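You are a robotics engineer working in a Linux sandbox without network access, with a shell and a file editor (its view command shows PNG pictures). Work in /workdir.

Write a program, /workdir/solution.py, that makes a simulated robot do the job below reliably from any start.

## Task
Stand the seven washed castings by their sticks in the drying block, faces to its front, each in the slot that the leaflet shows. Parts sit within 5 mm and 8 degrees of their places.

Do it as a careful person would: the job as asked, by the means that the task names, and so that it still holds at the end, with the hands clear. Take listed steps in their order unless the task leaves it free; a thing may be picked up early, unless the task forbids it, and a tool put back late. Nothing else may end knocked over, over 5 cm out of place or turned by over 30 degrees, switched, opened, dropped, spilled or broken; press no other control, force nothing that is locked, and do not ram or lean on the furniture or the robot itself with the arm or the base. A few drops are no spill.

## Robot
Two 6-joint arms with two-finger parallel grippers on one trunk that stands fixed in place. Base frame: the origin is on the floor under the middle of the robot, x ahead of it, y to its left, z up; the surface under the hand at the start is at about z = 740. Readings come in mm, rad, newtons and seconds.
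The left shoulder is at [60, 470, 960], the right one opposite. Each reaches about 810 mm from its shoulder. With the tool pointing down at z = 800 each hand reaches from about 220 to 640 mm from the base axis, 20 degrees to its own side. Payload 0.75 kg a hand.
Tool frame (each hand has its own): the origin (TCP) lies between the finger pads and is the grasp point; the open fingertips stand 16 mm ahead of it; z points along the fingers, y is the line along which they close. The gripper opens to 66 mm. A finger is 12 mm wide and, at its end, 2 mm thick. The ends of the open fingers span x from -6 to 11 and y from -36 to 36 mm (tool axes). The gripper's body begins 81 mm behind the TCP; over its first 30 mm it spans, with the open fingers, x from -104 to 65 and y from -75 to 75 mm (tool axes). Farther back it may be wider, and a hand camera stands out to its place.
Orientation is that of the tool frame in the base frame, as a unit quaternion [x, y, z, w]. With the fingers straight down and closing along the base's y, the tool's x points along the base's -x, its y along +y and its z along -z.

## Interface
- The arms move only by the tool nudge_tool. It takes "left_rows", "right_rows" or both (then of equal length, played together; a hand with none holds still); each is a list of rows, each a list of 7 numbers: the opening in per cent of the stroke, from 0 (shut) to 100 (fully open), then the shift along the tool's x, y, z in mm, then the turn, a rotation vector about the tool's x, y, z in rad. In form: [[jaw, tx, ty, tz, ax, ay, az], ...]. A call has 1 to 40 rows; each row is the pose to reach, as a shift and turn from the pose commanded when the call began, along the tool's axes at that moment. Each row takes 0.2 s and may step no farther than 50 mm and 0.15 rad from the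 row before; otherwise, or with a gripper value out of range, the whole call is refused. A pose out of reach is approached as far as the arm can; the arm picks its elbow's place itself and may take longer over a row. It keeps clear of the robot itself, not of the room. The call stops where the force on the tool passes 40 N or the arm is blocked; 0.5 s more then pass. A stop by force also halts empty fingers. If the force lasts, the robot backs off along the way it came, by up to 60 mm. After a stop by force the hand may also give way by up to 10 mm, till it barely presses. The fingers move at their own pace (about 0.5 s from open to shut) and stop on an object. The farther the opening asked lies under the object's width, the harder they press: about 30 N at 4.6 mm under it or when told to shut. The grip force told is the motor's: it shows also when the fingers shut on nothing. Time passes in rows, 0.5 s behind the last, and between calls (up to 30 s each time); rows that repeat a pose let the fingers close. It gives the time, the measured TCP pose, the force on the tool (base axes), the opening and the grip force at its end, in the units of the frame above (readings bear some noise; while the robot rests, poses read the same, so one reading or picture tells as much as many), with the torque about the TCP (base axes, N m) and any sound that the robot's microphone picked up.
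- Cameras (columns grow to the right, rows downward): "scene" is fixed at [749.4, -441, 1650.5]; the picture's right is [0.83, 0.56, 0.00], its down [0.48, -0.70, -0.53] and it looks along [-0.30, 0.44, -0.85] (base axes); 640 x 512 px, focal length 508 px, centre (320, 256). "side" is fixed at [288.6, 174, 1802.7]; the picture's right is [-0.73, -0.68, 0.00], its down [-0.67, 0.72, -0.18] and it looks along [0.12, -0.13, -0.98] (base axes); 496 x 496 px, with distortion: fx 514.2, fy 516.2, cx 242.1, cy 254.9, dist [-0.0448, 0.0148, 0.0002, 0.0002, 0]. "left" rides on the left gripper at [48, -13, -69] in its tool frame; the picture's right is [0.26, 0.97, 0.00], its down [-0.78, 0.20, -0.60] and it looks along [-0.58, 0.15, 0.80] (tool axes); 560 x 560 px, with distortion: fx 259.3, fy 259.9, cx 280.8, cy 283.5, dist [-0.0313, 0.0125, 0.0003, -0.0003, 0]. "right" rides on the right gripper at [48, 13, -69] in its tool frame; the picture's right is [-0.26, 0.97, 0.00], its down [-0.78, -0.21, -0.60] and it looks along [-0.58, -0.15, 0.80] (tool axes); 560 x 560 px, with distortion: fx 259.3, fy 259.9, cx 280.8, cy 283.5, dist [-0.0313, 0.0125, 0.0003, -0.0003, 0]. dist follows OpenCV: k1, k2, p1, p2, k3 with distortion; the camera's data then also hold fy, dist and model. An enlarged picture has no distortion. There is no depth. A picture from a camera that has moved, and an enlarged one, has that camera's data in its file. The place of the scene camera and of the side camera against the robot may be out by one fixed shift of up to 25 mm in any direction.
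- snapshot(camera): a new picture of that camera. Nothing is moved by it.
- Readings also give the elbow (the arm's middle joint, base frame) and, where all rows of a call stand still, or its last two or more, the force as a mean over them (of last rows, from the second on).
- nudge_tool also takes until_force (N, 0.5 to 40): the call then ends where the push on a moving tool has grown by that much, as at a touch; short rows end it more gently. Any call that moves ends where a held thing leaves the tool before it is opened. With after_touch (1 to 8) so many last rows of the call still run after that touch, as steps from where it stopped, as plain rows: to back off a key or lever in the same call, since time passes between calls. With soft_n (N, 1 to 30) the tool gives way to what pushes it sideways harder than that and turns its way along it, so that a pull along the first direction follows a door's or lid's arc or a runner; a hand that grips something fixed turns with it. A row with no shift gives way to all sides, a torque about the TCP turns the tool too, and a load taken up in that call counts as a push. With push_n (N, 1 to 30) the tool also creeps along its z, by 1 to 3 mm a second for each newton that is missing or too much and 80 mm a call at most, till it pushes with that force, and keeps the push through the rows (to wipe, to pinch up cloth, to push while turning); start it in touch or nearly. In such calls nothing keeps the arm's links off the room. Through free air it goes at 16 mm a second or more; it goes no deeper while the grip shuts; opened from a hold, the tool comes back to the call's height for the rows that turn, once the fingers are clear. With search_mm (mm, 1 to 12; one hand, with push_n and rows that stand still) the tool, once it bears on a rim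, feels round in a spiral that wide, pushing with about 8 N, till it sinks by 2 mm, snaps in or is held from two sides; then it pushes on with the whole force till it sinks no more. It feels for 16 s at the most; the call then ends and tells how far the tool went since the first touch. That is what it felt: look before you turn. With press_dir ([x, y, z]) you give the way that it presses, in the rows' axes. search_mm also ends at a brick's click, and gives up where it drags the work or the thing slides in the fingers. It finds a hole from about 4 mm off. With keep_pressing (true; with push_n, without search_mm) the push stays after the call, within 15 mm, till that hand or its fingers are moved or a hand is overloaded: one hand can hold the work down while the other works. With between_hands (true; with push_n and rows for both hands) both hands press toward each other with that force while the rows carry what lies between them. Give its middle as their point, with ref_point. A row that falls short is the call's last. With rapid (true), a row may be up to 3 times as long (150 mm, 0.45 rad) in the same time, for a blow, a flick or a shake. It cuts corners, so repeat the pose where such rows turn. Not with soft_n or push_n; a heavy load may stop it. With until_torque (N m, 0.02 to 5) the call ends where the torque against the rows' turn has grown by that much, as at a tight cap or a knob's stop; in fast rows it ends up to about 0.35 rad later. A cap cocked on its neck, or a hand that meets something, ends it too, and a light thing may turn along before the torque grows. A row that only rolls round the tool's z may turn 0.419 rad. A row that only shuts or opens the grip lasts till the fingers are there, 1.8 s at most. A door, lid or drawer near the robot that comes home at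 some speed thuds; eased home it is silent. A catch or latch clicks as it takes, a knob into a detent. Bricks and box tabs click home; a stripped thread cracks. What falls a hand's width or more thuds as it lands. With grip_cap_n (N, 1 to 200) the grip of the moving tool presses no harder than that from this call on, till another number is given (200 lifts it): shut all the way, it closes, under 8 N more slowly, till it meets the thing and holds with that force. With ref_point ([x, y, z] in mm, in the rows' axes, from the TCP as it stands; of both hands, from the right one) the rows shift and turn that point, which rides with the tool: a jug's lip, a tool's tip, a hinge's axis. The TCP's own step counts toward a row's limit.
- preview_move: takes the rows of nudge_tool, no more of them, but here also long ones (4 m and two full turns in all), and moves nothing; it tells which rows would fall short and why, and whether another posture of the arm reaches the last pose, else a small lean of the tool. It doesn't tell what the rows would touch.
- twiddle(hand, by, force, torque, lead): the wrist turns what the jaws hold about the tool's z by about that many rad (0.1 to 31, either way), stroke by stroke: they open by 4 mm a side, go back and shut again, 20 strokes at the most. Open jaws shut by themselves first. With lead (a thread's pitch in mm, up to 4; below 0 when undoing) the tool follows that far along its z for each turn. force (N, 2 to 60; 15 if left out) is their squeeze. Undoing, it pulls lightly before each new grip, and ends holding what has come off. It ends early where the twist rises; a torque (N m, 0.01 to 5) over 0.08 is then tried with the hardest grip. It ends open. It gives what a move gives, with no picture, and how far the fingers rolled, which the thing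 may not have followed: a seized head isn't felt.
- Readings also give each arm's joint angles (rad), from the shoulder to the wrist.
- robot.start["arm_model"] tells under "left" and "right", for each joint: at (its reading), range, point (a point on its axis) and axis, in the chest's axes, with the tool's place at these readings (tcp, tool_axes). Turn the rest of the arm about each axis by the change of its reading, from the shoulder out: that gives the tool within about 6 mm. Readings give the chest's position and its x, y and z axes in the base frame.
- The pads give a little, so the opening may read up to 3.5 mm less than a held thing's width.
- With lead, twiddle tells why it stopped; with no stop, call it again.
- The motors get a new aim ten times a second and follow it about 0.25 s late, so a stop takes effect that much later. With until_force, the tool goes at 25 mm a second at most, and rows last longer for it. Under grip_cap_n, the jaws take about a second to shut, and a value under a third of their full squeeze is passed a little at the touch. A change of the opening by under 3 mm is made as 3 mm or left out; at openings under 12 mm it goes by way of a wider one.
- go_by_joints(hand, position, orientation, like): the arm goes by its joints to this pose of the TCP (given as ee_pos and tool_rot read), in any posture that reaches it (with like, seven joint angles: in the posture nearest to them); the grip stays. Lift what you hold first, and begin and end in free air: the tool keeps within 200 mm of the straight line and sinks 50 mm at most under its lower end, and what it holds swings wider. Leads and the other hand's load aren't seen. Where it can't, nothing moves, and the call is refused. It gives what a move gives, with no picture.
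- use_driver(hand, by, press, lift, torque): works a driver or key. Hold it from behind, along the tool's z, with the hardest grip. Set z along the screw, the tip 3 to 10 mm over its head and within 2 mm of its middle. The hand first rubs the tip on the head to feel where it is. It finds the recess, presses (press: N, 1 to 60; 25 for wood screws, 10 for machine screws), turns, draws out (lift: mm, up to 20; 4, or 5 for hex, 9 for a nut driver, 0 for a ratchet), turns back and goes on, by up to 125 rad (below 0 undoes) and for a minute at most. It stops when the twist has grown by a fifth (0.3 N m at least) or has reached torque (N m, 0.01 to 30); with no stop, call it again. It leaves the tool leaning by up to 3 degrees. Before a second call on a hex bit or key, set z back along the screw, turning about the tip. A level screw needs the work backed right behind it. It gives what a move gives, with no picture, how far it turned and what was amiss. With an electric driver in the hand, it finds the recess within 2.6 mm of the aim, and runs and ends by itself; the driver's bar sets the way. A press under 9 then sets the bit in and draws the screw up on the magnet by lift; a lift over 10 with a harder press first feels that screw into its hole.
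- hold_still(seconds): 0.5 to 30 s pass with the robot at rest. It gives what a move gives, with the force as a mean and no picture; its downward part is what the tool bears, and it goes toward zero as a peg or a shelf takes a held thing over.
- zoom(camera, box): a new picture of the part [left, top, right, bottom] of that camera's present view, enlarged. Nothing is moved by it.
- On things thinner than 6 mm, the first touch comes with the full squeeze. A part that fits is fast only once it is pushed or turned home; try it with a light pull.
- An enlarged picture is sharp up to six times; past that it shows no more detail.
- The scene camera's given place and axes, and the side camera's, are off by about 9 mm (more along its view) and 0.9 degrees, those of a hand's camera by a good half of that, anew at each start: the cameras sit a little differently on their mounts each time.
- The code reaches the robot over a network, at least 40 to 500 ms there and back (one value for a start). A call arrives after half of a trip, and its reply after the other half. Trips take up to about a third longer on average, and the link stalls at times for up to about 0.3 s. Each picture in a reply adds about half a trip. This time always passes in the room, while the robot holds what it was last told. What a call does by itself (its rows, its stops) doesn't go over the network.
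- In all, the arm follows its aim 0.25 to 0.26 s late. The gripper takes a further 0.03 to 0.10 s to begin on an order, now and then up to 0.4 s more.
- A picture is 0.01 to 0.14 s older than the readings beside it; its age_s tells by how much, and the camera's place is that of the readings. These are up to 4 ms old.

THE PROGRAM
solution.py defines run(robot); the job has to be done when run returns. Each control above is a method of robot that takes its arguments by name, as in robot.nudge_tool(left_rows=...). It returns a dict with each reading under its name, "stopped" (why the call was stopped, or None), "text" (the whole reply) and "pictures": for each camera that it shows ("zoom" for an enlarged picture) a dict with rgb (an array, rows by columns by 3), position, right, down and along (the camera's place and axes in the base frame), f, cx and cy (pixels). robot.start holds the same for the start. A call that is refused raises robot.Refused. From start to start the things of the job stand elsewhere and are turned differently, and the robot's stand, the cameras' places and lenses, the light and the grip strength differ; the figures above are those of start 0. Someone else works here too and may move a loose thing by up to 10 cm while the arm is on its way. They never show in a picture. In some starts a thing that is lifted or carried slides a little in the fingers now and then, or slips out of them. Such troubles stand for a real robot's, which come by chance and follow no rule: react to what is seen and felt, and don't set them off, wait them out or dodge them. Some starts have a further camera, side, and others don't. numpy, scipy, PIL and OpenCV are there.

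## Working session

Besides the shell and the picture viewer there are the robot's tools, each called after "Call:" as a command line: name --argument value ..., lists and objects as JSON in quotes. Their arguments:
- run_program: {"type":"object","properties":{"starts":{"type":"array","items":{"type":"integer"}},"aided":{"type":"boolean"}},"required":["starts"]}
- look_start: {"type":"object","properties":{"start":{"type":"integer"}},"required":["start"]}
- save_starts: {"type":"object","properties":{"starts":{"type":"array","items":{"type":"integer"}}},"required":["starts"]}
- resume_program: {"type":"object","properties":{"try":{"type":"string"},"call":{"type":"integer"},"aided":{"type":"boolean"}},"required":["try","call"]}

Start 0 reads:
t: 0.0
left_ee_pos: [362.9, 207.6, 1011.6]
left_tool_rot: [0.0, 1.0, 0.003, -0.004]
left_contact_force: [0.1, 0.0, -0.5]
left_ft_torque: [0.01, -0.03, 0.0]
left_opening: 66.0
left_finger_force: 0.0
left_joint angles: [0.714, 0.154, 0.0, 1.536, 0.002, 1.461, 0.712]
left_elbow: [139.0, 401.0, 1246.9]
right_ee_pos: [341.3, -93.5, 1028.0]
right_tool_rot: [-0.001, 1.0, -0.006, -0.003]
right_contact_force: [0.8, 0.4, 0.1]
right_ft_torque: [0.0, 0.03, 0.01]
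right_opening: 66.0
right_finger_force: 0.2
right_joint angles: [0.93, 0.407, 0.0, 1.114, -0.002, 1.637, 0.929]
right_elbow: [163.9, -331.1, 1212.0]
chest position: [0.0, 0.2, 959.9]
chest axes: [[1.0, 0.0, 0.0], [0.0, 1.0, 0.0], [0.0, 0.0, 1.0]]
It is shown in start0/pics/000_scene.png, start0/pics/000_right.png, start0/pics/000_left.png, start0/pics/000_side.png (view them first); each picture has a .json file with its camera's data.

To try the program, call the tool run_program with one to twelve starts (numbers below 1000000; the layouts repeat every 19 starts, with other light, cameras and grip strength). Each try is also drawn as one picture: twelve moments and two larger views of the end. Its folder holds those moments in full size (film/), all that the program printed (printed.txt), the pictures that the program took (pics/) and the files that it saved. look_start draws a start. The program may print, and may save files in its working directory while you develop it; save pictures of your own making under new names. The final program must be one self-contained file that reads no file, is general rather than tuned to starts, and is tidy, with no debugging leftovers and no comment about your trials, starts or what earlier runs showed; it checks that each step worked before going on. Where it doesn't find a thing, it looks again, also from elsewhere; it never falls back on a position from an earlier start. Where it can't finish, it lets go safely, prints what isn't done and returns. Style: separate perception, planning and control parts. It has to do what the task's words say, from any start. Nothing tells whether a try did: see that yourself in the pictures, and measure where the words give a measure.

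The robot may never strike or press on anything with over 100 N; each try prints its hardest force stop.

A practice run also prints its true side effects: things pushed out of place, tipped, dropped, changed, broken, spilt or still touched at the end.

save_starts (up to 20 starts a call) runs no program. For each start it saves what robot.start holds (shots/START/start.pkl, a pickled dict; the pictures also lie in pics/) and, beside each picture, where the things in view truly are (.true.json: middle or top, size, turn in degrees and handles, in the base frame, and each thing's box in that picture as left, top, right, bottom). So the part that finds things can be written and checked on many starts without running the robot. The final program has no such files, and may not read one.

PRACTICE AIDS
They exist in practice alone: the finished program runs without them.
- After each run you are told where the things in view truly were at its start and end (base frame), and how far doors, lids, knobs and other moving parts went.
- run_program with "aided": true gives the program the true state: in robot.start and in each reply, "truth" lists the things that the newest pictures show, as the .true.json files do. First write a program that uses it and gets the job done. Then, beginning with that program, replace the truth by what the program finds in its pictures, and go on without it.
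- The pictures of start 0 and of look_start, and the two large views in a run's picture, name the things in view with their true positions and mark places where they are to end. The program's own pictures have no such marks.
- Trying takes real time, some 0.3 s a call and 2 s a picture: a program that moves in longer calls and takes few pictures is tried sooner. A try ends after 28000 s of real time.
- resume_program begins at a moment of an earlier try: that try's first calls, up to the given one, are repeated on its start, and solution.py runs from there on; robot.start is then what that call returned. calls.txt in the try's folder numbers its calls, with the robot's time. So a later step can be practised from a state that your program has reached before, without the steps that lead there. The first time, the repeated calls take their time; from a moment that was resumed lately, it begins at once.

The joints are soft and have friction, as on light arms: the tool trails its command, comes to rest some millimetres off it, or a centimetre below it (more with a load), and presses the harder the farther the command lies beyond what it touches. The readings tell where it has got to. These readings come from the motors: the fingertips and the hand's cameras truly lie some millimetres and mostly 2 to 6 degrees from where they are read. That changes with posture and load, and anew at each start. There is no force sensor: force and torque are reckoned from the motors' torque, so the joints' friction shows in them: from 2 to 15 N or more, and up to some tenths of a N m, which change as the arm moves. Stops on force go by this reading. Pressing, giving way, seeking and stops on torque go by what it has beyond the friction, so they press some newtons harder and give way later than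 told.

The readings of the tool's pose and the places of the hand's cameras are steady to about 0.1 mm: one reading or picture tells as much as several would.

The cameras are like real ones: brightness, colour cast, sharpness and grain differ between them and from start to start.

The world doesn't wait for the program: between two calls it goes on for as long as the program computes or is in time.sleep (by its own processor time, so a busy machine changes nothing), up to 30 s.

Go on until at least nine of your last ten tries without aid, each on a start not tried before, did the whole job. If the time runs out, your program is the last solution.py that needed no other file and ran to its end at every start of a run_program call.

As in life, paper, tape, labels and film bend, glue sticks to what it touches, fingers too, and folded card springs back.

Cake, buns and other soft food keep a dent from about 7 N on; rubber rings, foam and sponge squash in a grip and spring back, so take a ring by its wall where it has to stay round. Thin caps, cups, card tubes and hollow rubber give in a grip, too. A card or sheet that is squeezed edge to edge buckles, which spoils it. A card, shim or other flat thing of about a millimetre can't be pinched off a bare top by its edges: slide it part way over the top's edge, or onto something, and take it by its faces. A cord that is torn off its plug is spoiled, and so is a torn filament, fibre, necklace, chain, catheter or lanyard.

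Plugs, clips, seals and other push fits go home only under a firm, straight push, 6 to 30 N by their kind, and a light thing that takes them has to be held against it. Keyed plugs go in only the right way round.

```bash
cd /workdir; ls -laR . | head -50; cat start0/pics/*.json; nproc; python -V; pip list 2>/dev/null | head -50
```

```text
.:
total 16
drwxr-xr-x  4 agent agent 4096 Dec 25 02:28 .
drwxr-xr-x 22 root  root  4096 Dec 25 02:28 ..
drwxr-xr-x  2 agent agent 4096 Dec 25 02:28 pics
drwxr-xr-x  3 agent agent 4096 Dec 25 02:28 start0

./pics:
total 8
drwxr-xr-x 2 agent agent 4096 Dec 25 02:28 .
drwxr-xr-x 4 agent agent 4096 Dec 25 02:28 ..

./start0:
total 12
drwxr-xr-x 3 agent agent 4096 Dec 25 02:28 .
drwxr-xr-x 4 agent agent 4096 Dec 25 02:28 ..
drwxr-xr-x 2 agent agent 4096 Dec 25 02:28 pics

./start0/pics:
total 1792
drwxr-xr-x 2 agent agent   4096 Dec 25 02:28 .
drwxr-xr-x 3 agent agent   4096 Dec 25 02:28 ..
-rw-r--r-- 1 agent agent    274 Jan  1  1970 000_left.json
-rw-r--r-- 1 agent agent 503334 Jan  1  1970 000_left.png
-rw-r--r-- 1 agent agent    277 Jan  1  1970 000_right.json
-rw-r--r-- 1 agent agent 414987 Jan  1  1970 000_right.png
-rw-r--r-- 1 agent agent    194 Jan  1  1970 000_scene.json
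-rw-r--r-- 1 agent agent 492722 Jan  1  1970 000_scene.png
-rw-r--r-- 1 agent agent    274 Jan  1  1970 000_side.json
-rw-r--r-- 1 agent agent 391709 Jan  1  1970 000_side.png
{"position": [316.1, 194.7, 1081.2], "right": [-0.2545, 0.9671, 0.0054], "down": [0.7792, 0.2017, 0.5934], "along": [0.5727, 0.1552, -0.8049], "f": 259.3, "cx": 280.8, "cy": 283.5, "fy": 259.9, "dist": [-0.0313, 0.0125, 0.0003, -0.0003, 0], "model": "radial", "age_s": 0.04}{"position": [294.4, -80.3, 1097.3], "right": [0.2556, 0.9667, -0.0142], "down": [0.7785, -0.1971, 0.5959], "along": [0.5733, -0.1634, -0.8029], "f": 259.3, "cx": 280.8, "cy": 283.5, "fy": 259.9, "dist": [-0.0313, 0.0125, 0.0003, -0.0003, 0], "model": "radial", "age_s": 0.041}{"position": [749.4, -441.0, 1650.5], "right": [0.8253, 0.5648, 0.0], "down": [0.4791, -0.7001, -0.5295], "along": [-0.299, 0.437, -0.8483], "f": 508.1, "cx": 320.0, "cy": 256.0, "age_s": 0.088}{"position": [288.6, 174.0, 1802.7], "right": [-0.7295, -0.684, 0.0], "down": [-0.6729, 0.7177, -0.1792], "along": [0.1226, -0.1307, -0.9838], "f": 514.2, "cx": 242.1, "cy": 254.9, "fy": 516.2, "dist": [-0.0448, 0.0148, 0.0002, 0.0002, 0], "model": "radial", "age_s": 0.066}2
Python 3.13.15
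```

View /workdir/start0/pics/000_scene.png

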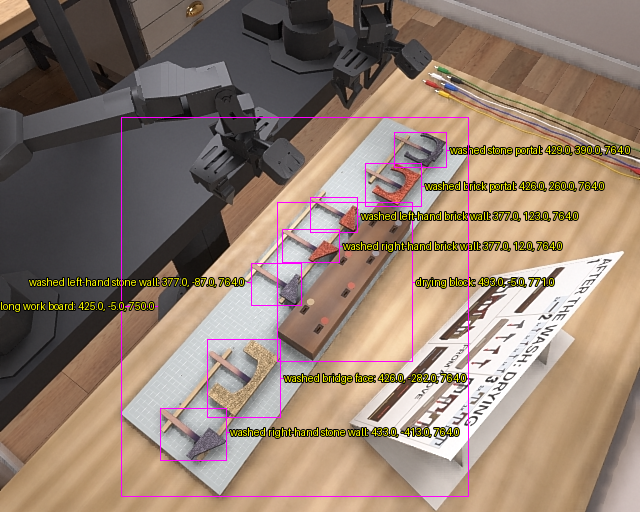

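View /workdir/start0/pics/000_right.png

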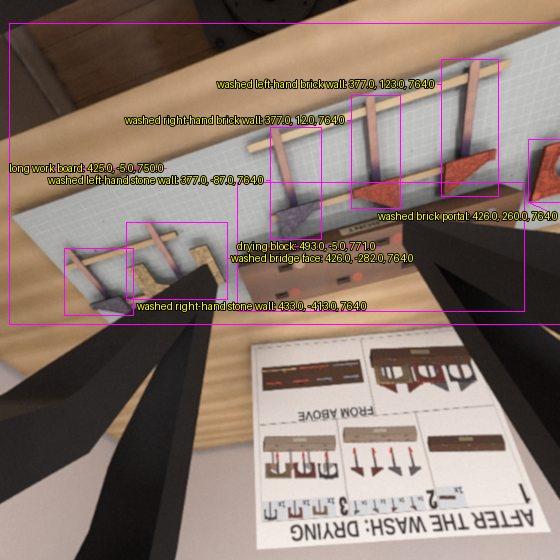

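View /workdir/start0/pics/000_left.png

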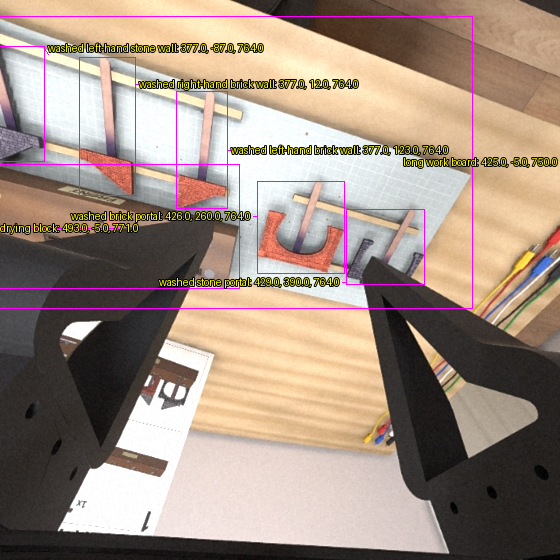

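View /workdir/start0/pics/000_side.png

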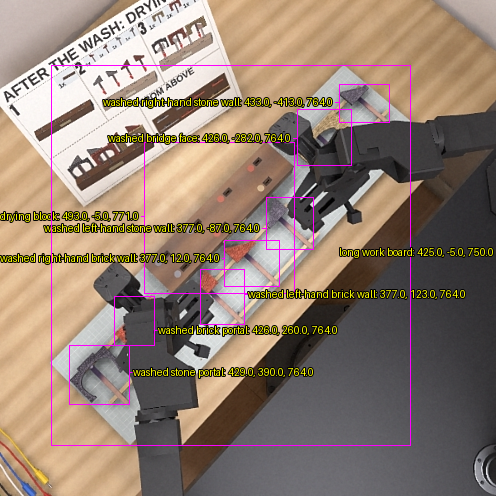

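Call:
save_starts --starts '[0,1,2,3,4,5,6,7,8,9,10,11,12,13,14,15,16,17,18]'

```text
shots/0: start.pkl, pics/000_scene.true.json, pics/000_right.true.json, pics/000_left.true.json, pics/000_side.true.json
shots/1: start.pkl, pics/000_scene.true.json, pics/000_right.true.json, pics/000_left.true.json, pics/000_side.true.json
shots/2: start.pkl, pics/000_scene.true.json, pics/000_right.true.json, pics/000_left.true.json, pics/000_side.true.json
shots/3: start.pkl, pics/000_scene.true.json, pics/000_right.true.json, pics/000_left.true.json, pics/000_side.true.json
shots/4: start.pkl, pics/000_scene.true.json, pics/000_right.true.json, pics/000_left.true.json, pics/000_side.true.json
shots/5: start.pkl, pics/000_scene.true.json, pics/000_right.true.json, pics/000_left.true.json, pics/000_side.true.json
shots/6: start.pkl, pics/000_scene.true.json, pics/000_right.true.json, pics/000_left.true.json, pics/000_side.true.json
shots/7: start.pkl, pics/000_scene.true.json, pics/000_right.true.json, pics/000_left.true.json, pics/000_side.true.json
shots/8: start.pkl, pics/000_scene.true.json, pics/000_right.true.json, pics/000_left.true.json, pics/000_side.true.json
shots/9: start.pkl, pics/000_scene.true.json, pics/000_right.true.json, pics/000_left.true.json, pics/000_side.true.json
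shots/10: start.pkl, pics/000_scene.true.json, pics/000_right.true.json, pics/000_left.true.json, pics/000_side.true.json
shots/11: start.pkl, pics/000_scene.true.json, pics/000_right.true.json, pics/000_left.true.json, pics/000_side.true.json
shots/12: start.pkl, pics/000_scene.true.json, pics/000_right.true.json, pics/000_left.true.json, pics/000_side.true.json
shots/13: start.pkl, pics/000_scene.true.json, pics/000_right.true.json, pics/000_left.true.json, pics/000_side.true.json
shots/14: start.pkl, pics/000_scene.true.json, pics/000_right.true.json, pics/000_left.true.json, pics/000_side.true.json
shots/15: start.pkl, pics/000_scene.true.json, pics/000_right.true.json, pics/000_left.true.json, pics/000_side.true.json
shots/16: start.pkl, pics/000_scene.true.json, pics/000_right.true.json, pics/000_left.true.json, pics/000_side.true.json
shots/17: start.pkl, pics/000_scene.true.json, pics/000_right.true.json, pics/000_left.true.json, pics/000_side.true.json
shots/18: start.pkl, pics/000_scene.true.json, pics/000_right.true.json, pics/000_left.true.json, pics/000_side.true.json
```

```bash
cd /workdir; ls shots/0 shots/0/pics; cat shots/0/pics/000_scene.true.json; python -c "
import pickle,numpy as np
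s=pickle.load(open('shots/0/start.pkl','rb'))
for k,v in s.items():
    if k=='pictures':
        for c,p in v.items(): print(c,{a:(b.shape if hasattr(b,'shape') and b.ndim>1 else b) for a,b in p.items()})
    else: print(k,':',v)
"; python -c "import cv2,scipy,numpy,PIL;print(cv2.__version__,scipy.__version__,numpy.__version__,PIL.__version__)"; python -c "import matplotlib"; free -g
```

```text
shots/0:
pics
start.pkl

shots/0/pics:
000_left.json
000_left.png
000_left.true.json
000_right.json
000_right.png
000_right.true.json
000_scene.json
000_scene.png
000_scene.true.json
000_side.json
000_side.png
000_side.true.json
{"time_s": 0.0, "things": [{"name": "drying block", "centre": [493.0, -5.0, 771.0], "size": [360.0, 80.0, 40.0], "yaw": -90.0, "tilt": 0, "foot_top_z": [751.0, 791.0], "box": [277, 202, 412, 361]}, {"name": "washed stone portal", "centre": [429.0, 390.0, 764.0], "size": [93.0, 121.0, 9.0], "yaw": -90.0, "tilt": 0, "foot_top_z": [760.0, 769.0], "box": [394, 132, 446, 167]}, {"name": "washed brick portal", "centre": [426.0, 260.0, 764.0], "size": [103.0, 115.0, 8.0], "yaw": -90.0, "tilt": 0, "foot_top_z": [760.0, 768.0], "box": [365, 163, 421, 206]}, {"name": "washed bridge face", "centre": [426.0, -282.0, 764.0], "size": [126.0, 115.0, 8.0], "yaw": -90.0, "tilt": 0, "foot_top_z": [760.0, 768.0], "box": [207, 339, 280, 417]}, {"name": "washed left-hand stone wall", "centre": [377.0, -87.0, 764.0], "size": [56.0, 129.0, 9.0], "yaw": -90.0, "tilt": 0, "foot_top_z": [760.0, 769.0], "box": [251, 263, 301, 305]}, {"name": "washed right-hand stone wall", "centre": [433.0, -413.0, 764.0], "size": [56.0, 129.0, 9.0], "yaw": -90.0, "tilt": 0, "foot_top_z": [760.0, 769.0], "box": [160, 408, 226, 460]}, {"name": "washed left-hand brick wall", "centre": [377.0, 123.0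, 764.0], "size": [56.0, 129.0, 9.0], "yaw": -90.0, "tilt": 0, "foot_top_z": [760.0, 769.0], "box": [310, 197, 357, 232]}, {"name": "washed right-hand brick wall", "centre": [377.0, 12.0, 764.0], "size": [56.0, 129.0, 9.0], "yaw": -90.0, "tilt": 0, "foot_top_z": [760.0, 769.0], "box": [282, 229, 339, 262]}, {"name": "long work board", "centre": [425.0, -5.0, 750.0], "size": [900.0, 230.0, 20.0], "yaw": -90.0, "tilt": 0, "foot_top_z": [740.0, 760.0], "box": [121, 117, 468, 496]}]}stopped : None
text : t: 0.0
left_ee_pos: [362.9, 207.6, 1011.6]
left_tool_rot: [0.0, 1.0, 0.003, -0.004]
left_contact_force: [0.1, 0.0, -0.5]
left_ft_torque: [0.01, -0.03, 0.0]
left_opening: 66.0
left_finger_force: 0.0
left_joint angles: [0.714, 0.154, 0.0, 1.536, 0.002, 1.461, 0.712]
left_elbow: [139.0, 401.0, 1246.9]
right_ee_pos: [341.3, -93.5, 1028.0]
right_tool_rot: [-0.001, 1.0, -0.006, -0.003]
right_contact_force: [0.8, 0.4, 0.1]
right_ft_torque: [0.0, 0.03, 0.01]
right_opening: 66.0
right_finger_force: 0.2
right_joint angles: [0.93, 0.407, 0.0, 1.114, -0.002, 1.637, 0.929]
right_elbow: [163.9, -331.1, 1212.0]
chest position: [0.0, 0.2, 959.9]
chest axes: [[1.0, 0.0, 0.0], [0.0, 1.0, 0.0], [0.0, 0.0, 1.0]]
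t : 0.0
left_ee_pos : [362.9, 207.6, 1011.6]
left_tool_rot : [0.0, 1.0, 0.003, -0.004]
left_contact_force : [0.1, 0.0, -0.5]
left_ft_torque : [0.01, -0.03, 0.0]
left_opening : 66.0
left_finger_force : 0.0
left_joint angles : [0.714, 0.154, 0.0, 1.536, 0.002, 1.461, 0.712]
left_elbow : [139.0, 401.0, 1246.9]
right_ee_pos : [341.3, -93.5, 1028.0]
right_tool_rot : [-0.001, 1.0, -0.006, -0.003]
right_contact_force : [0.8, 0.4, 0.1]
right_ft_torque : [0.0, 0.03, 0.01]
right_opening : 66.0
right_finger_force : 0.2
right_joint angles : [0.93, 0.407, 0.0, 1.114, -0.002, 1.637, 0.929]
right_elbow : [163.9, -331.1, 1212.0]
chest position : [0.0, 0.2, 959.9]
chest axes : [[1.0, 0.0, 0.0], [0.0, 1.0, 0.0], [0.0, 0.0, 1.0]]
scene {'position': array([ 749.4, -441. , 1650.5]), 'right': array([0.8253, 0.5648, 0.    ]), 'down': array([ 0.4791, -0.7001, -0.5295]), 'along': array([-0.299 ,  0.437 , -0.8483]), 'f': 508.1, 'cx': 320.0, 'cy': 256.0, 'age_s': 0.088, 'rgb': (512, 640, 3)}
right {'position': array([ 294.4,  -80.3, 1097.3]), 'right': array([ 0.2556,  0.9667, -0.0142]), 'down': array([ 0.7785, -0.1971,  0.5959]), 'along': array([ 0.5733, -0.1634, -0.8029]), 'f': 259.3, 'cx': 280.8, 'cy': 283.5, 'fy': 259.9, 'dist': array([-0.0313,  0.0125,  0.0003, -0.0003,  0.    ]), 'model': 'radial', 'age_s': 0.041, 'rgb': (560, 560, 3)}
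left {'position': array([ 316.1,  194.7, 1081.2]), 'right': array([-0.2545,  0.9671,  0.0054]), 'down': array([0.7792, 0.2017, 0.5934]), 'along': array([ 0.5727,  0.1552, -0.8049]), 'f': 259.3, 'cx': 280.8, 'cy': 283.5, 'fy': 259.9, 'dist': array([-0.0313,  0.0125,  0.0003, -0.0003,  0.    ]), 'model': 'radial', 'age_s': 0.04, 'rgb': (560, 560, 3)}
side {'position': array([ 288.6,  174. , 1802.7]), 'right': array([-0.7295, -0.684 ,  0.    ]), 'down': array([-0.6729,  0.7177, -0.1792]), 'along': array([ 0.1226, -0.1307, -0.9838]), 'f': 514.2, 'cx': 242.1, 'cy': 254.9, 'fy': 516.2, 'dist': array([-0.0448,  0.0148,  0.0002,  0.0002,  0.    ]), 'model': 'radial', 'age_s': 0.066, 'rgb': (496, 496, 3)}
arm_model : {'left': {'at': [0.71367, 0.15411, 0.0, 1.53659, 0.00122, 1.46067, 0.71192], 'range': [[-3.05433, 3.05433], [-1.81514, 1.22173], [0.0, 0.0], [0.03491, 3.10669], [-3.05433, 3.05433], [-1.8326, 2.19911], [-3.05433, 3.05433]], 'point': [[60.0, 470.0, -48.0], [60.0, 470.0, 0.0], [60.0, 470.0, 0.0], [139.3, 401.3, 287.3], [289.4, 271.3, 263.4], [364.5, 206.3, 251.4], [363.6, 206.9, 146.6]], 'axis': [[0.0, 0.0, -1.0], [0.6547, 0.7559, 0.0], [0.0, 0.0, 0.0], [0.6547, 0.7559, 0.0], [-0.7505, 0.6499, 0.1197], [0.6545, 0.756, -0.0013], [0.0083, -0.0055, 1.0]], 'slides': [False, False, False, False, False, False, False], 'tcp': [362.9, 207.4, 51.6], 'tool_axes': [[-1.0, 0.0008, 0.0075], [0.0009, 1.0, 0.0055], [-0.0075, 0.0055, -1.0]]}, 'right': {'at': [0.92974, 0.40596, 0.0, 1.11282, -0.00122, 1.63712, 0.92782], 'range': [[-3.05433, 3.05433], [-1.81514, 1.22173], [0.0, 0.0], [0.03491, 3.10669], [-3.05433, 3.05433], [-1.8326, 2.19911], [-3.05433, 3.05433]], 'point': [[60.0, -470.0, -48.0], [60.0, -470.0, 0.0], [60.0, -470.0, 0.0], [163.6, -331.2, 252.1], [283.0, -171.1, 262.5],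 [342.7, -91.1, 267.7], [341.9, -92.4, 162.9]], 'axis': [[0.0, 0.0, 1.0], [-0.8015, 0.5981, 0.0], [0.0, 0.0, 0.0], [-0.8015, 0.5981, 0.0], [0.5972, 0.8004, 0.052], [-0.8014, 0.5981, -0.0012], [-0.0076, -0.0122, -0.9999]], 'slides': [False, False, False, False, False, False, False], 'tcp': [341.3, -93.5, 68.0], 'tool_axes': [[-1.0, -0.0011, 0.0069], [-0.0011, 0.9999, -0.0122], [-0.0068, -0.0122, -0.9999]]}}
4.12.0 1.16.1 2.3.5 12.3.0
               total        used        free      shared  buff/cache   available
Mem:               3           0           3           0           0           3
Swap:              0           0           0Traceback (most recent call last):
  File "<string>", line 1, in <module>
    import matplotlib
ModuleNotFoundError: No module named 'matplotlib'
```

```bash
cd /workdir; mkdir -p v; python -c "
import pickle,numpy as np,cv2
ims=[]
for i in range(19):
    s=pickle.load(open(f'shots/{i}/start.pkl','rb'))
    im=s['pictures']['scene']['rgb']
    print(i,list(s['pictures']),im.shape, s['pictures']['scene']['position'], s['left_ee_pos'],s['right_ee_pos'], s['chest position'] if 'chest position' in s else '')
    im=cv2.resize(im,(640,512)).copy()
    cv2.putText(im,str(i),(10,30),0,1,(255,255,0),2)
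    ims.append(im)
ims.append(ims[0]*0)
for k in range(0,20,6):
    g=ims[k:k+6]
    while len(g)<6:g.append(ims[0]*0)
    cv2.imwrite(f'v/sc{k}.png',np.vstack([np.hstack(g[:3]),np.hstack(g[3:])])[...,::-1])
"
```

```text
0 ['scene', 'right', 'left', 'side'] (512, 640, 3) [ 749.4 -441.  1650.5] [362.9, 207.6, 1011.6] [341.3, -93.5, 1028.0] [0.0, 0.2, 959.9]
1 ['scene', 'right', 'left', 'side'] (512, 640, 3) [ 486.   653.7 1483.3] [316.2, 161.2, 1076.0] [329.4, -129.9, 1050.3] [0.0, -0.0, 959.8]
2 ['scene', 'right', 'left', 'side'] (512, 640, 3) [-165.8  338.2 1561.8] [260.5, 128.0, 1096.5] [273.6, -96.4, 1056.3] [-0.1, -0.0, 960.0]
3 ['scene', 'right', 'left', 'side'] (512, 640, 3) [-158.5 -573.1 1889.2] [339.7, 243.6, 1035.6] [341.8, -92.4, 1032.0] [-0.2, -0.0, 960.0]
4 ['scene', 'right', 'left', 'side'] (512, 640, 3) [ -47.2  617.  1926.1] [338.8, 245.7, 1101.3] [331.8, -122.5, 1026.3] [-0.0, -0.1, 960.1]
5 ['scene', 'right', 'left', 'side'] (512, 640, 3) [ 145.9 -643.9 1576. ] [336.0, 111.9, 977.7] [266.2, -113.9, 1070.9] [0.1, 0.1, 960.1]
6 ['scene', 'right', 'left', 'side'] (512, 640, 3) [ 569.  1090.3 1601.7] [400.4, 312.0, 1012.7] [345.0, -79.0, 976.9] [-0.0, 0.0, 960.0]
7 ['scene', 'right', 'left', 'side'] (512, 640, 3) [  35.3 1222.2 2014.3] [349.1, 231.7, 1052.1] [351.0, -42.3, 976.9] [0.0, 0.2, 960.0]
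8 ['scene', 'right', 'left', 'side'] (512, 640, 3) [ 649.3  665.  1457.4] [362.3, 209.3, 1027.2] [284.8, -55.2, 1045.2] [-0.1, -0.2, 959.8]
9 ['scene', 'right', 'left', 'side'] (512, 640, 3) [ 662.5 -601.7 1542.1] [364.7, 205.0, 1033.6] [335.7, -113.1, 1046.1] [0.0, -0.3, 959.8]
10 ['scene', 'right', 'left', 'side'] (512, 640, 3) [ 283.6  782.6 1436.6] [357.4, 293.9, 1088.0] [346.2, -73.2, 976.3] [-0.1, 0.1, 960.0]
11 ['scene', 'right', 'left', 'side'] (512, 640, 3) [-204.7  467.7 1449.2] [446.5, 300.0, 1012.5] [285.3, -50.9, 1044.7] [0.1, 0.0, 960.0]
12 ['scene', 'right', 'left', 'side'] (512, 640, 3) [ 647.2  489.3 1651.9] [322.5, 146.7, 1034.1] [337.0, -107.1, 977.9] [-0.1, 0.0, 960.0]
13 ['scene', 'right', 'left', 'side'] (512, 640, 3) [ 676.   515.  1563.7] [328.4, 132.7, 1008.5] [328.8, -131.2, 1046.0] [-0.1, 0.2, 960.1]
14 ['scene', 'right', 'left', 'side'] (512, 640, 3) [-224.6  404.9 1466.4] [353.6, 223.8, 1057.2] [353.8, -17.1, 1002.8] [-0.0, -0.0, 960.0]
15 ['scene', 'right', 'left', 'side'] (512, 640, 3) [ 397.7  620.7 1591.5] [301.0, 187.2, 1107.5] [331.6, -124.5, 1028.7] [0.0, 0.2, 960.2]
16 ['scene', 'right', 'left', 'side'] (512, 640, 3) [ -54.9  447.  1572.7] [437.2, 319.9, 1029.1] [349.0, -59.8, 1022.7] [0.0, -0.1, 960.1]
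17 ['scene', 'right', 'left', 'side'] (512, 640, 3) [ 731.9  396.9 1653.9] [352.5, 226.2, 1032.1] [342.7, -89.8, 1015.4] [0.2, 0.0, 959.9]
18 ['scene', 'right', 'left', 'side'] (512, 640, 3) [-143.3  720.1 2283.2] [331.2, 125.1, 1006.5] [416.9, -231.7, 1013.6] [-0.1, -0.0, 960.0]
```

View /workdir/v/sc0.png

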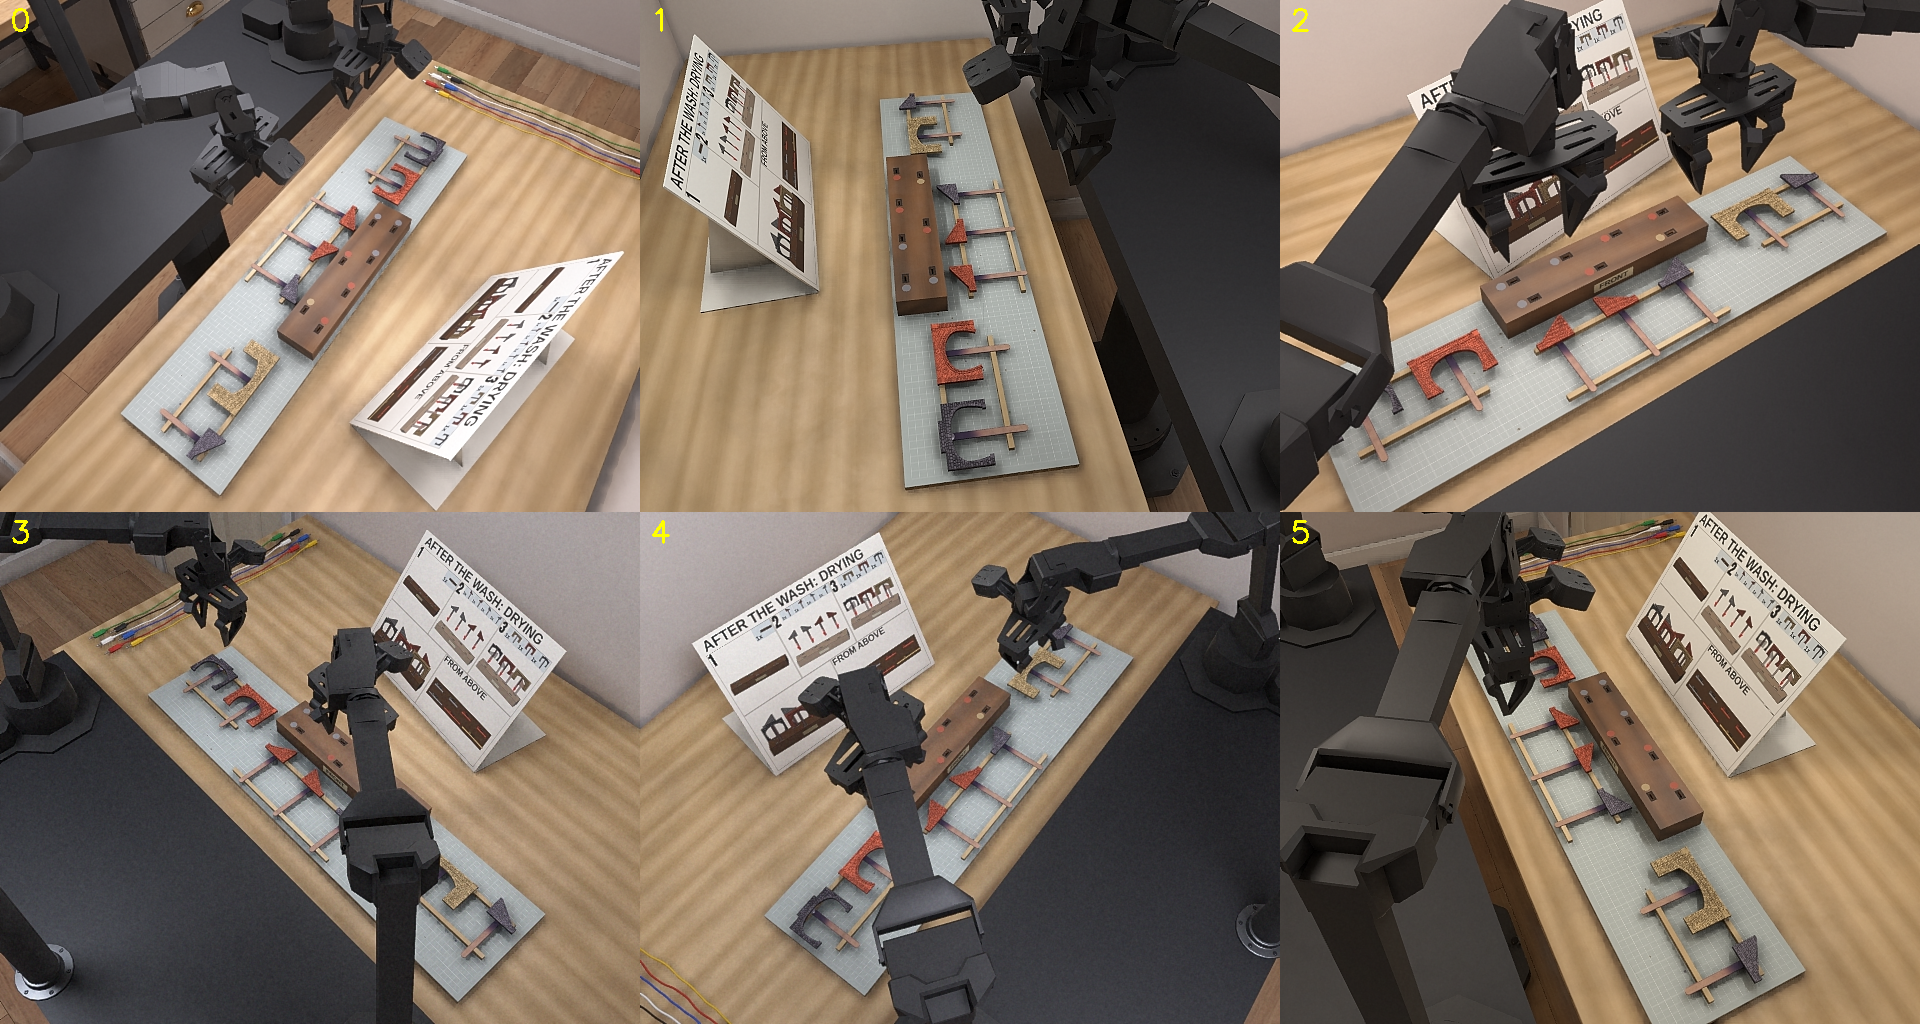

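View /workdir/v/sc6.png

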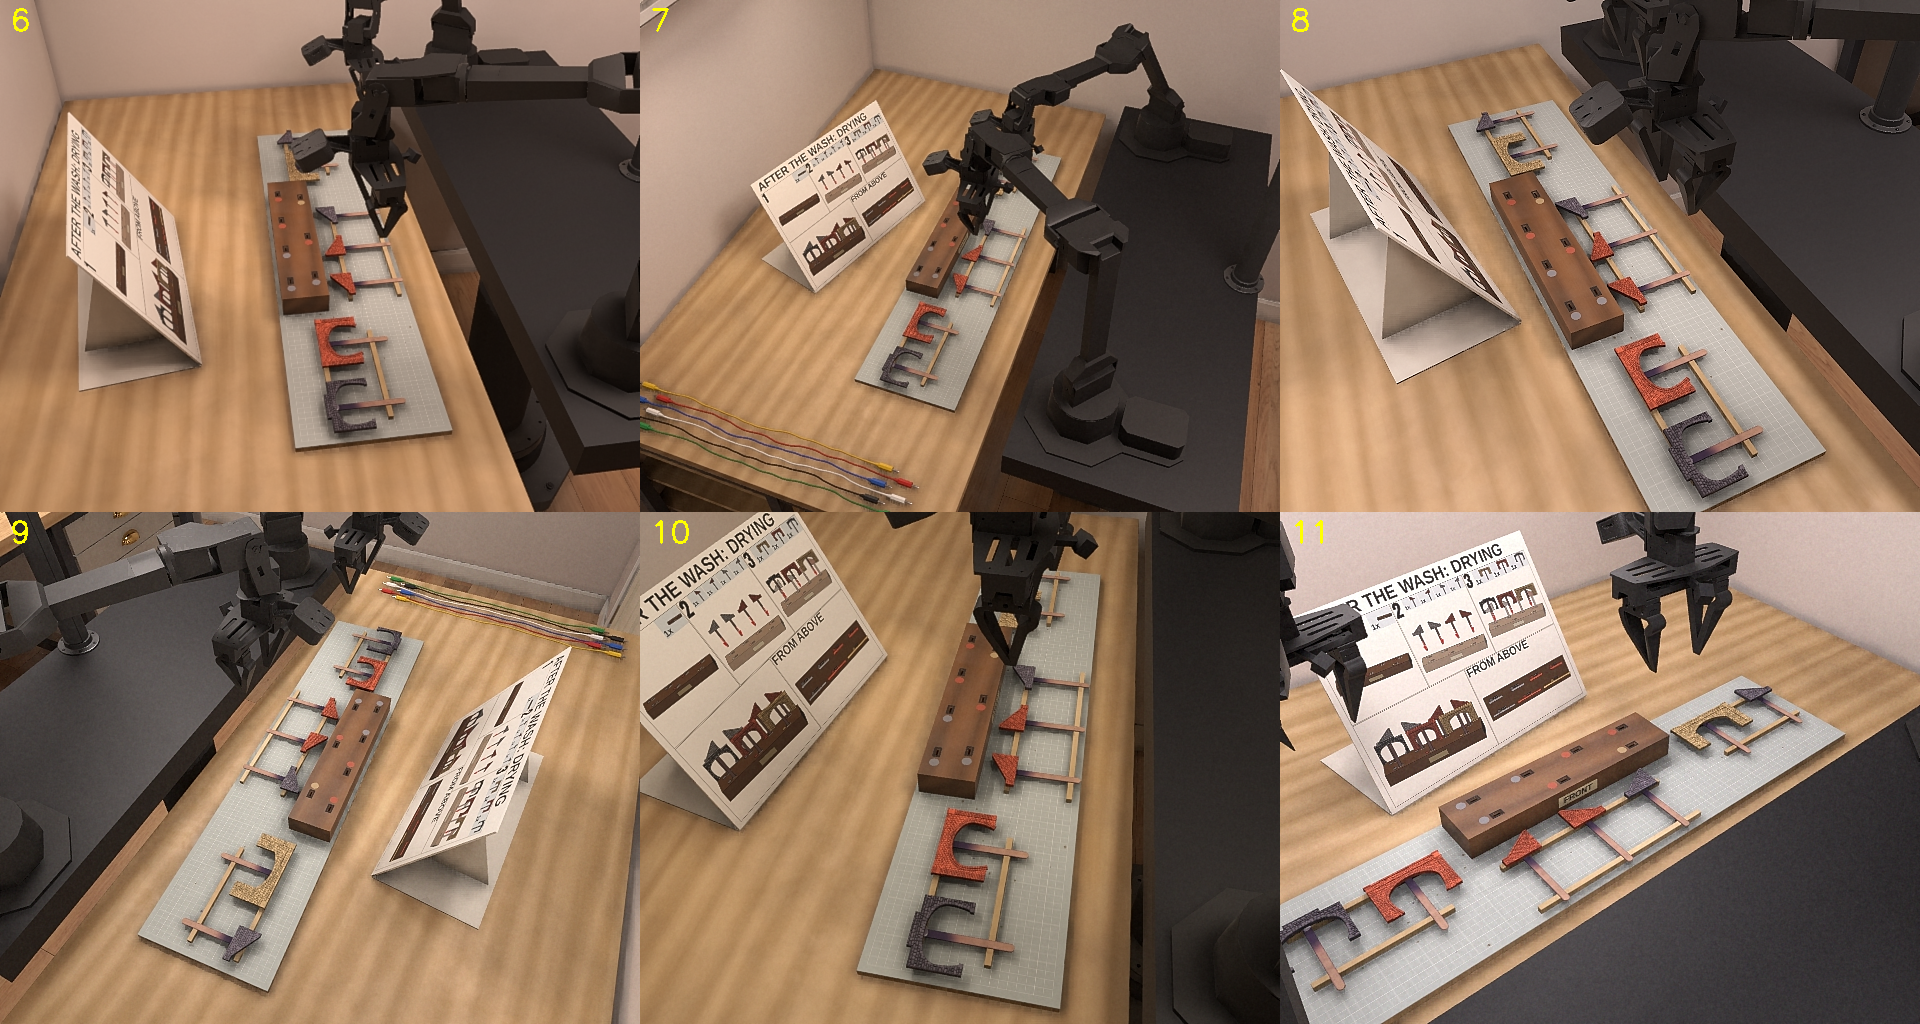

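```bash
cd /workdir; python -c "
import json,glob
for i in range(19):
    T={}
    for f in glob.glob(f'shots/{i}/pics/*.true.json'):
        for t in json.load(open(f))['things']: T[t['name']]=t
    print('--',i)
    for n in sorted(T):
        t=T[n]; print('  ',n.replace('washed ','')[:22].ljust(22),*[int(x) for x in t['centre']],'|',*[int(x) for x in t['size']],'|',t['yaw'],t['tilt'] or '')
" > v/truth.txt; head -70 v/truth.txt; grep -E "block|board" v/truth.txt
```

```text
-- 0
   drying block           493 -5 771 | 360 80 40 | -90.0 
   long work board        425 -5 750 | 900 230 20 | -90.0 
   brick portal           426 260 764 | 103 115 8 | -90.0 
   bridge face            426 -282 764 | 126 115 8 | -90.0 
   left-hand brick wall   377 123 764 | 56 129 9 | -90.0 
   left-hand stone wall   377 -87 764 | 56 129 9 | -90.0 
   right-hand brick wall  377 12 764 | 56 129 9 | -90.0 
   right-hand stone wall  433 -413 764 | 56 129 9 | -90.0 
   stone portal           429 390 764 | 93 121 9 | -90.0 
-- 1
   drying block           493 -55 771 | 360 80 40 | -90.0 
   long work board        425 -55 750 | 900 230 20 | -90.0 
   brick portal           426 210 764 | 103 115 8 | -90.0 
   bridge face            426 -332 764 | 126 115 8 | -90.0 
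   left-hand brick wall   377 73 764 | 56 129 9 | -90.0 
   left-hand stone wall   377 -137 764 | 56 129 9 | -90.0 
   right-hand brick wall  377 -38 764 | 56 129 9 | -90.0 
   right-hand stone wall  433 -463 764 | 56 129 9 | -90.0 
   stone portal           429 340 764 | 93 121 9 | -90.0 
-- 2
   drying block           443 -55 771 | 360 80 40 | -90.0 
   drying leaflet         656 -99 873 | 420 193 265 | -78.0 
   long work board        375 -55 750 | 900 230 20 | -90.0 
   brick portal           376 210 764 | 103 115 8 | -90.0 
   bridge face            376 -332 764 | 126 115 8 | -90.0 
   left-hand brick wall   327 73 764 | 56 129 9 | -90.0 
   left-hand stone wall   327 -137 764 | 56 129 9 | -90.0 
   right-hand brick wall  327 -38 764 | 56 129 9 | -90.0 
   right-hand stone wall  383 -463 764 | 56 129 9 | -90.0 
   stone portal           378 340 764 | 93 121 9 | -90.0 
-- 3
   drying block           445 -3 771 | 360 80 40 | -91.0 
   long work board        377 -2 750 | 900 230 20 | -91.0 
   brick portal           381 263 764 | 103 115 8 | -91.0 
   bridge face            374 -279 764 | 126 115 8 | -91.0 
   left-hand brick wall   330 127 764 | 56 129 9 | -91.0 
   left-hand stone wall   328 -83 764 | 56 129 9 | -91.0 
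   right-hand brick wall  329 16 764 | 56 129 9 | -91.0 
   right-hand stone wall  380 -410 764 | 56 129 9 | -91.0 
   stone portal           385 393 764 | 93 121 9 | -91.0 
-- 4
   drying block           443 -5 771 | 360 80 40 | -90.0 
   long work board        375 -5 750 | 900 230 20 | -90.0 
   brick portal           376 260 764 | 103 115 8 | -90.0 
   bridge face            376 -282 764 | 126 115 8 | -90.0 
   left-hand brick wall   327 123 764 | 56 129 9 | -90.0 
   left-hand stone wall   327 -87 764 | 56 129 9 | -90.0 
   right-hand brick wall  327 12 764 | 56 129 9 | -90.0 
   right-hand stone wall  383 -413 764 | 56 129 9 | -90.0 
   stone portal           379 390 764 | 93 121 9 | -90.0 
-- 5
   drying block           492 -56 771 | 360 80 40 | -89.0 
   drying leaflet         732 43 873 | 420 193 265 | -90.0 
   long work board        424 -57 750 | 900 230 20 | -89.0 
   brick portal           419 208 764 | 103 115 8 | -89.0 
   bridge face            431 -334 764 | 126 115 8 | -89.0 
   left-hand brick wall   373 70 764 | 56 129 9 | -89.0 
   left-hand stone wall   378 -140 764 | 56 129 9 | -89.0 
   right-hand brick wall  375 -41 764 | 56 129 9 | -89.0 
   right-hand stone wall  440 -465 764 | 56 129 9 | -89.0 
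   stone portal           420 338 764 | 93 121 9 | -89.0 
-- 6
   drying block           493 45 771 | 360 80 40 | -90.0 
   long work board        425 45 750 | 900 230 20 | -90.0 
   brick portal           425 310 764 | 103 115 8 | -90.0 
   bridge face            426 -232 764 | 126 115 8 | -90.0 
   left-hand brick wall   377 173 764 | 56 129 9 | -90.0 
   left-hand stone wall   377 -37 764 | 56 129 9 | -90.0 
   right-hand brick wall  377 62 764 | 56 129 9 | -90.0 
   drying block           493 -5 771 | 360 80 40 | -90.0 
   long work board        425 -5 750 | 900 230 20 | -90.0 
   drying block           493 -55 771 | 360 80 40 | -90.0 
   long work board        425 -55 750 | 900 230 20 | -90.0 
   drying block           443 -55 771 | 360 80 40 | -90.0 
   long work board        375 -55 750 | 900 230 20 | -90.0 
   drying block           445 -3 771 | 360 80 40 | -91.0 
   long work board        377 -2 750 | 900 230 20 | -91.0 
   drying block           443 -5 771 | 360 80 40 | -90.0 
   long work board        375 -5 750 | 900 230 20 | -90.0 
   drying block           492 -56 771 | 360 80 40 | -89.0 
   long work board        424 -57 750 | 900 230 20 | -89.0 
   drying block           493 45 771 | 360 80 40 | -90.0 
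   long work board        425 45 750 | 900 230 20 | -90.0 
   drying block           493 45 771 | 360 80 40 | -90.0 
   long work board        425 45 750 | 900 230 20 | -90.0 
   drying block           443 -5 771 | 360 80 40 | -90.0 
   long work board        375 -5 750 | 900 230 20 | -90.0 
   drying block           441 -1 771 | 360 80 40 | -86.0 
   long work board        373 -6 750 | 900 230 20 | -86.0 
   drying block           443 45 771 | 360 80 40 | -90.0 
   long work board        375 45 750 | 900 230 20 | -90.0 
   drying block           443 -5 771 | 360 80 40 | -90.0 
   long work board        375 -5 750 | 900 230 20 | -90.0 Traceback (most recent call last):
  File "<string>", line 9, in <module>
    t=T[n]; print('  ',n.replace('washed ','')[:22].ljust(22),*[int(x) for x in t['centre']],'|',*[int(x) for x in t['size']],'|',t['yaw'],t['tilt'] or '')
                                                                                                                   ~^^^^^^^^
KeyError: 'size'
```

```bash
cd /workdir; python -c "
import json,glob,numpy as np
for i in range(19):
    T={}
    for f in glob.glob(f'shots/{i}/pics/*.true.json'):
        for t in json.load(open(f))['things']: T[t['name']]=t
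    b=T['long work board']; 
    print('--',i,b['centre'],b['yaw'], [ (n,t.get('centre'),t.get('yaw')) for n,t in T.items() if 'washed' not in n and 'board' not in n and 'block' not in n])
    a=np.radians(b['yaw']+90); R=np.array([[np.cos(a),np.sin(a)],[-np.sin(a),np.cos(a)]])
    print('    ',[tuple(int(round(x)) for x in R@(np.array(T[n]['centre'][:2])-b['centre'][:2]))+(int(T[n]['yaw']-b['yaw']),) for n in sorted(T) if 'washed' in n or 'block' in n])
"
```

```text
-- 0 [425.0, -5.0, 750.0] -90.0 []
     [(68, 0, 0), (1, 265, 0), (1, -277, 0), (-48, 128, 0), (-48, -82, 0), (-48, 17, 0), (8, -408, 0), (4, 395, 0)]
-- 1 [425.0, -55.0, 750.0] -90.0 []
     [(68, 0, 0), (1, 265, 0), (1, -277, 0), (-48, 128, 0), (-48, -82, 0), (-48, 17, 0), (8, -408, 0), (4, 395, 0)]
-- 2 [375.0, -55.0, 750.0] -90.0 [('drying leaflet', [656.0, -99.0, 873.0], -78.0)]
     [(68, 0, 0), (1, 265, 0), (1, -277, 0), (-48, 128, 0), (-48, -82, 0), (-48, 17, 0), (8, -408, 0), (3, 395, 0)]
-- 3 [377.0, -2.0, 750.0] -91.0 []
     [(68, 0, 0), (-1, 265, 0), (2, -277, 0), (-49, 128, 0), (-48, -82, 0), (-48, 17, 0), (10, -408, 0), (1, 395, 0)]
-- 4 [375.0, -5.0, 750.0] -90.0 []
     [(68, 0, 0), (1, 265, 0), (1, -277, 0), (-48, 128, 0), (-48, -82, 0), (-48, 17, 0), (8, -408, 0), (4, 395, 0)]
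-- 5 [424.0, -57.0, 750.0] -89.0 [('drying leaflet', [732.0, 43.0, 873.0], -90.0)]
     [(68, 0, 0), (0, 265, 0), (2, -277, 0), (-49, 128, 0), (-47, -82, 0), (-49, 17, 0), (9, -408, 0), (3, 395, 0)]
-- 6 [425.0, 45.0, 750.0] -90.0 [('yellow plug', [390.0, 658.0, 746.0], -91.0)]
     [(68, 0, 0), (0, 265, 0), (1, -277, 0), (-48, 128, 0), (-48, -82, 0), (-48, 17, 0), (8, -408, 0), (3, 395, 0)]
-- 7 [425.0, 45.0, 750.0] -90.0 [('drying leaflet', [768.0, 71.0, 873.0], -107.0)]
     [(68, 0, 0), (1, 265, 0), (1, -277, 0), (-48, 128, 0), (-48, -82, 0), (-48, 17, 0), (8, -408, 0), (4, 395, 0)]
-- 8 [375.0, -5.0, 750.0] -90.0 [('drying leaflet', [653.0, -103.0, 873.0], -81.0)]
     [(68, 0, 0), (1, 265, 0), (1, -277, 0), (-48, 128, 0), (-48, -82, 0), (-48, 17, 0), (8, -408, 0), (3, 395, 0)]
-- 9 [373.0, -6.0, 750.0] -86.0 [('drying leaflet', [691.0, 1.0, 873.0], -94.0)]
     [(68, 0, 0), (3, 265, 0), (-1, -277, 0), (-47, 129, 0), (-49, -81, 0), (-48, 17, 0), (5, -407, 0), (7, 396, 0)]
-- 10 [375.0, 45.0, 750.0] -90.0 []
     [(68, 0, 0), (1, 265, 0), (1, -277, 0), (-48, 128, 0), (-48, -82, 0), (-48, 17, 0), (8, -408, 0), (4, 395, 0)]
-- 11 [375.0, -5.0, 750.0] -90.0 [('drying leaflet', [687.0, 24.0, 873.0], -81.0), ('red lead', [571.0, 624.0, 742.0], None), ('yellow lead', [619.0, 607.0, 742.0], None)]
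     [(68, 0, 0), (1, 265, 0), (1, -277, 0), (-48, 128, 0), (-48, -82, 0), (-48, 17, 0), (8, -408, 0), (4, 395, 0)]
-- 12 [425.0, -5.0, 750.0] -90.0 []
     [(68, 0, 0), (1, 265, 0), (1, -277, 0), (-48, 128, 0), (-48, -82, 0), (-48, 17, 0), (8, -408, 0), (3, 395, 0)]
-- 13 [372.0, -53.0, 750.0] -89.0 [('drying leaflet', [685.0, -180.0, 873.0], -107.0)]
     [(68, 0, 0), (0, 265, 0), (1, -277, 0), (-49, 128, 0), (-48, -82, 0), (-49, 17, 0), (9, -408, 0), (3, 395, 0)]
-- 14 [375.0, 45.0, 750.0] -90.0 [('drying leaflet', [757.0, 98.0, 873.0], -76.0)]
     [(68, 0, 0), (1, 265, 0), (1, -277, 0), (-48, 128, 0), (-48, -82, 0), (-48, 17, 0), (8, -408, 0), (4, 395, 0)]
-- 15 [475.0, -4.0, 750.0] -89.0 []
     [(68, 1, 0), (-1, 265, 0), (3, -277, 0), (-49, 128, 0), (-47, -82, 0), (-48, 17, 0), (11, -408, 0), (1, 395, 0)]
-- 16 [375.0, -5.0, 750.0] -90.0 [('yellow plug', [340.0, 608.0, 746.0], -91.0), ('drying leaflet', [721.0, 68.0, 873.0], -77.0), ('red lead', [571.0, 624.0, 742.0], None), ('blue plug', [340.0, 642.0, 746.0], -91.0), ('red plug', [292.0, 625.0, 746.0], -91.0), ('yellow lead', [619.0, 607.0, 742.0], None)]
     [(68, 0, 0), (1, 265, 0), (1, -277, 0), (-48, 128, 0), (-48, -82, 0), (-48, 17, 0), (8, -408, 0), (3, 395, 0)]
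-- 17 [375.0, -5.0, 750.0] -90.0 [('drying leaflet', [711.0, 37.0, 873.0], -100.0)]
     [(68, 0, 0), (1, 265, 0), (1, -277, 0), (-48, 128, 0), (-48, -82, 0), (-48, 17, 0), (8, -408, 0), (4, 395, 0)]
-- 18 [376.0, -106.0, 750.0] -89.0 [('drying leaflet', [678.0, -158.0, 873.0], -95.0)]
     [(68, 0, 0), (0, 265, 0), (1, -277, 0), (-49, 128, 0), (-48, -82, 0), (-49, 17, 0), (9, -408, 0), (2, 395, 0)]
```

Call:
look_start --start 11

```text
t: 0.0
left_ee_pos: [446.5, 300.0, 1012.5]
left_tool_rot: [0.0, 1.0, 0.002, -0.006]
left_contact_force: [0.3, 0.2, 0.4]
left_ft_torque: [-0.01, 0.01, 0.0]
left_opening: 66.0
left_finger_force: 0.0
left_joint angles: [0.414, 0.229, 0.0, 1.431, 0.002, 1.496, 0.414]
left_elbow: [175.0, 419.2, 1239.1]
right_ee_pos: [285.3, -50.9, 1044.7]
right_tool_rot: [0.0, 1.0, -0.005, -0.003]
right_contact_force: [-0.8, 0.2, 0.1]
right_ft_torque: [-0.02, 0.03, -0.01]
right_opening: 66.0
right_finger_force: 0.1
right_joint angles: [1.077, 0.436, 0.0, 1.007, 0.0, 1.71, 1.077]
right_elbow: [146.1, -311.1, 1207.0]
chest position: [0.1, 0.0, 960.0]
chest axes: [[1.0, 0.0, 0.0], [0.0, 1.0, 0.0], [0.0, 0.0, 1.0]]
pictures: runs/002_start11/pics/000_scene.png, runs/002_start11/pics/000_right.png, runs/002_start11/pics/000_left.png, runs/002_start11/pics/000_side.png
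```

View /workdir/runs/002_start11/pics/000_scene.png

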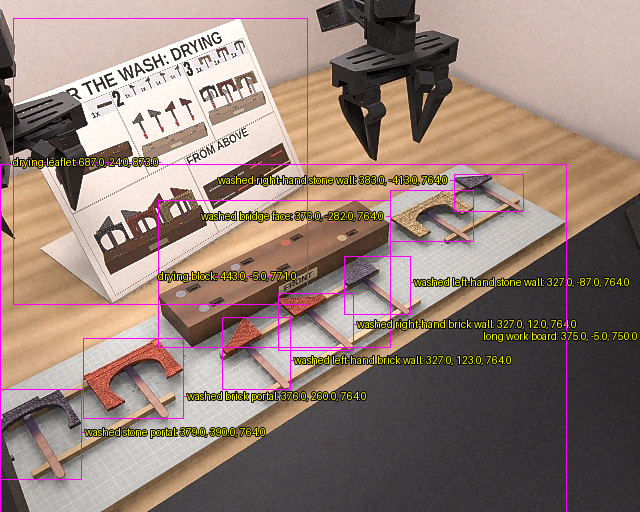

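```bash
cd /workdir; cat > solution.py <<'E'
import numpy as np, cv2, pickle
def run(robot):
    out=[]
    def z(cam,box,name):
        r=robot.zoom(camera=cam,box=box)
        p=r['pictures']['zoom']; out.append((name,p))
        print(name,p['rgb'].shape,{k:v for k,v in p.items() if k!='rgb'})
        cv2.imwrite(name+'.png',p['rgb'][...,::-1])
        return r
    r=z('scene',[60,20,310,300],'leaf'); print(r['text'])
    z('scene',[110,50,280,170],'leaf2')
    z('scene',[85,170,215,290],'leaf4')
    z('scene',[180,110,300,230],'leaf5')
    z('scene',[150,250,290,390],'blockL')
    z('scene',[270,190,410,330],'blockR')
    z('scene',[0,320,190,490],'portals')
    z('scene',[385,150,525,260],'bridge')
    pickle.dump(out,open('z.pkl','wb'))
E
```

```text
(no output)
```

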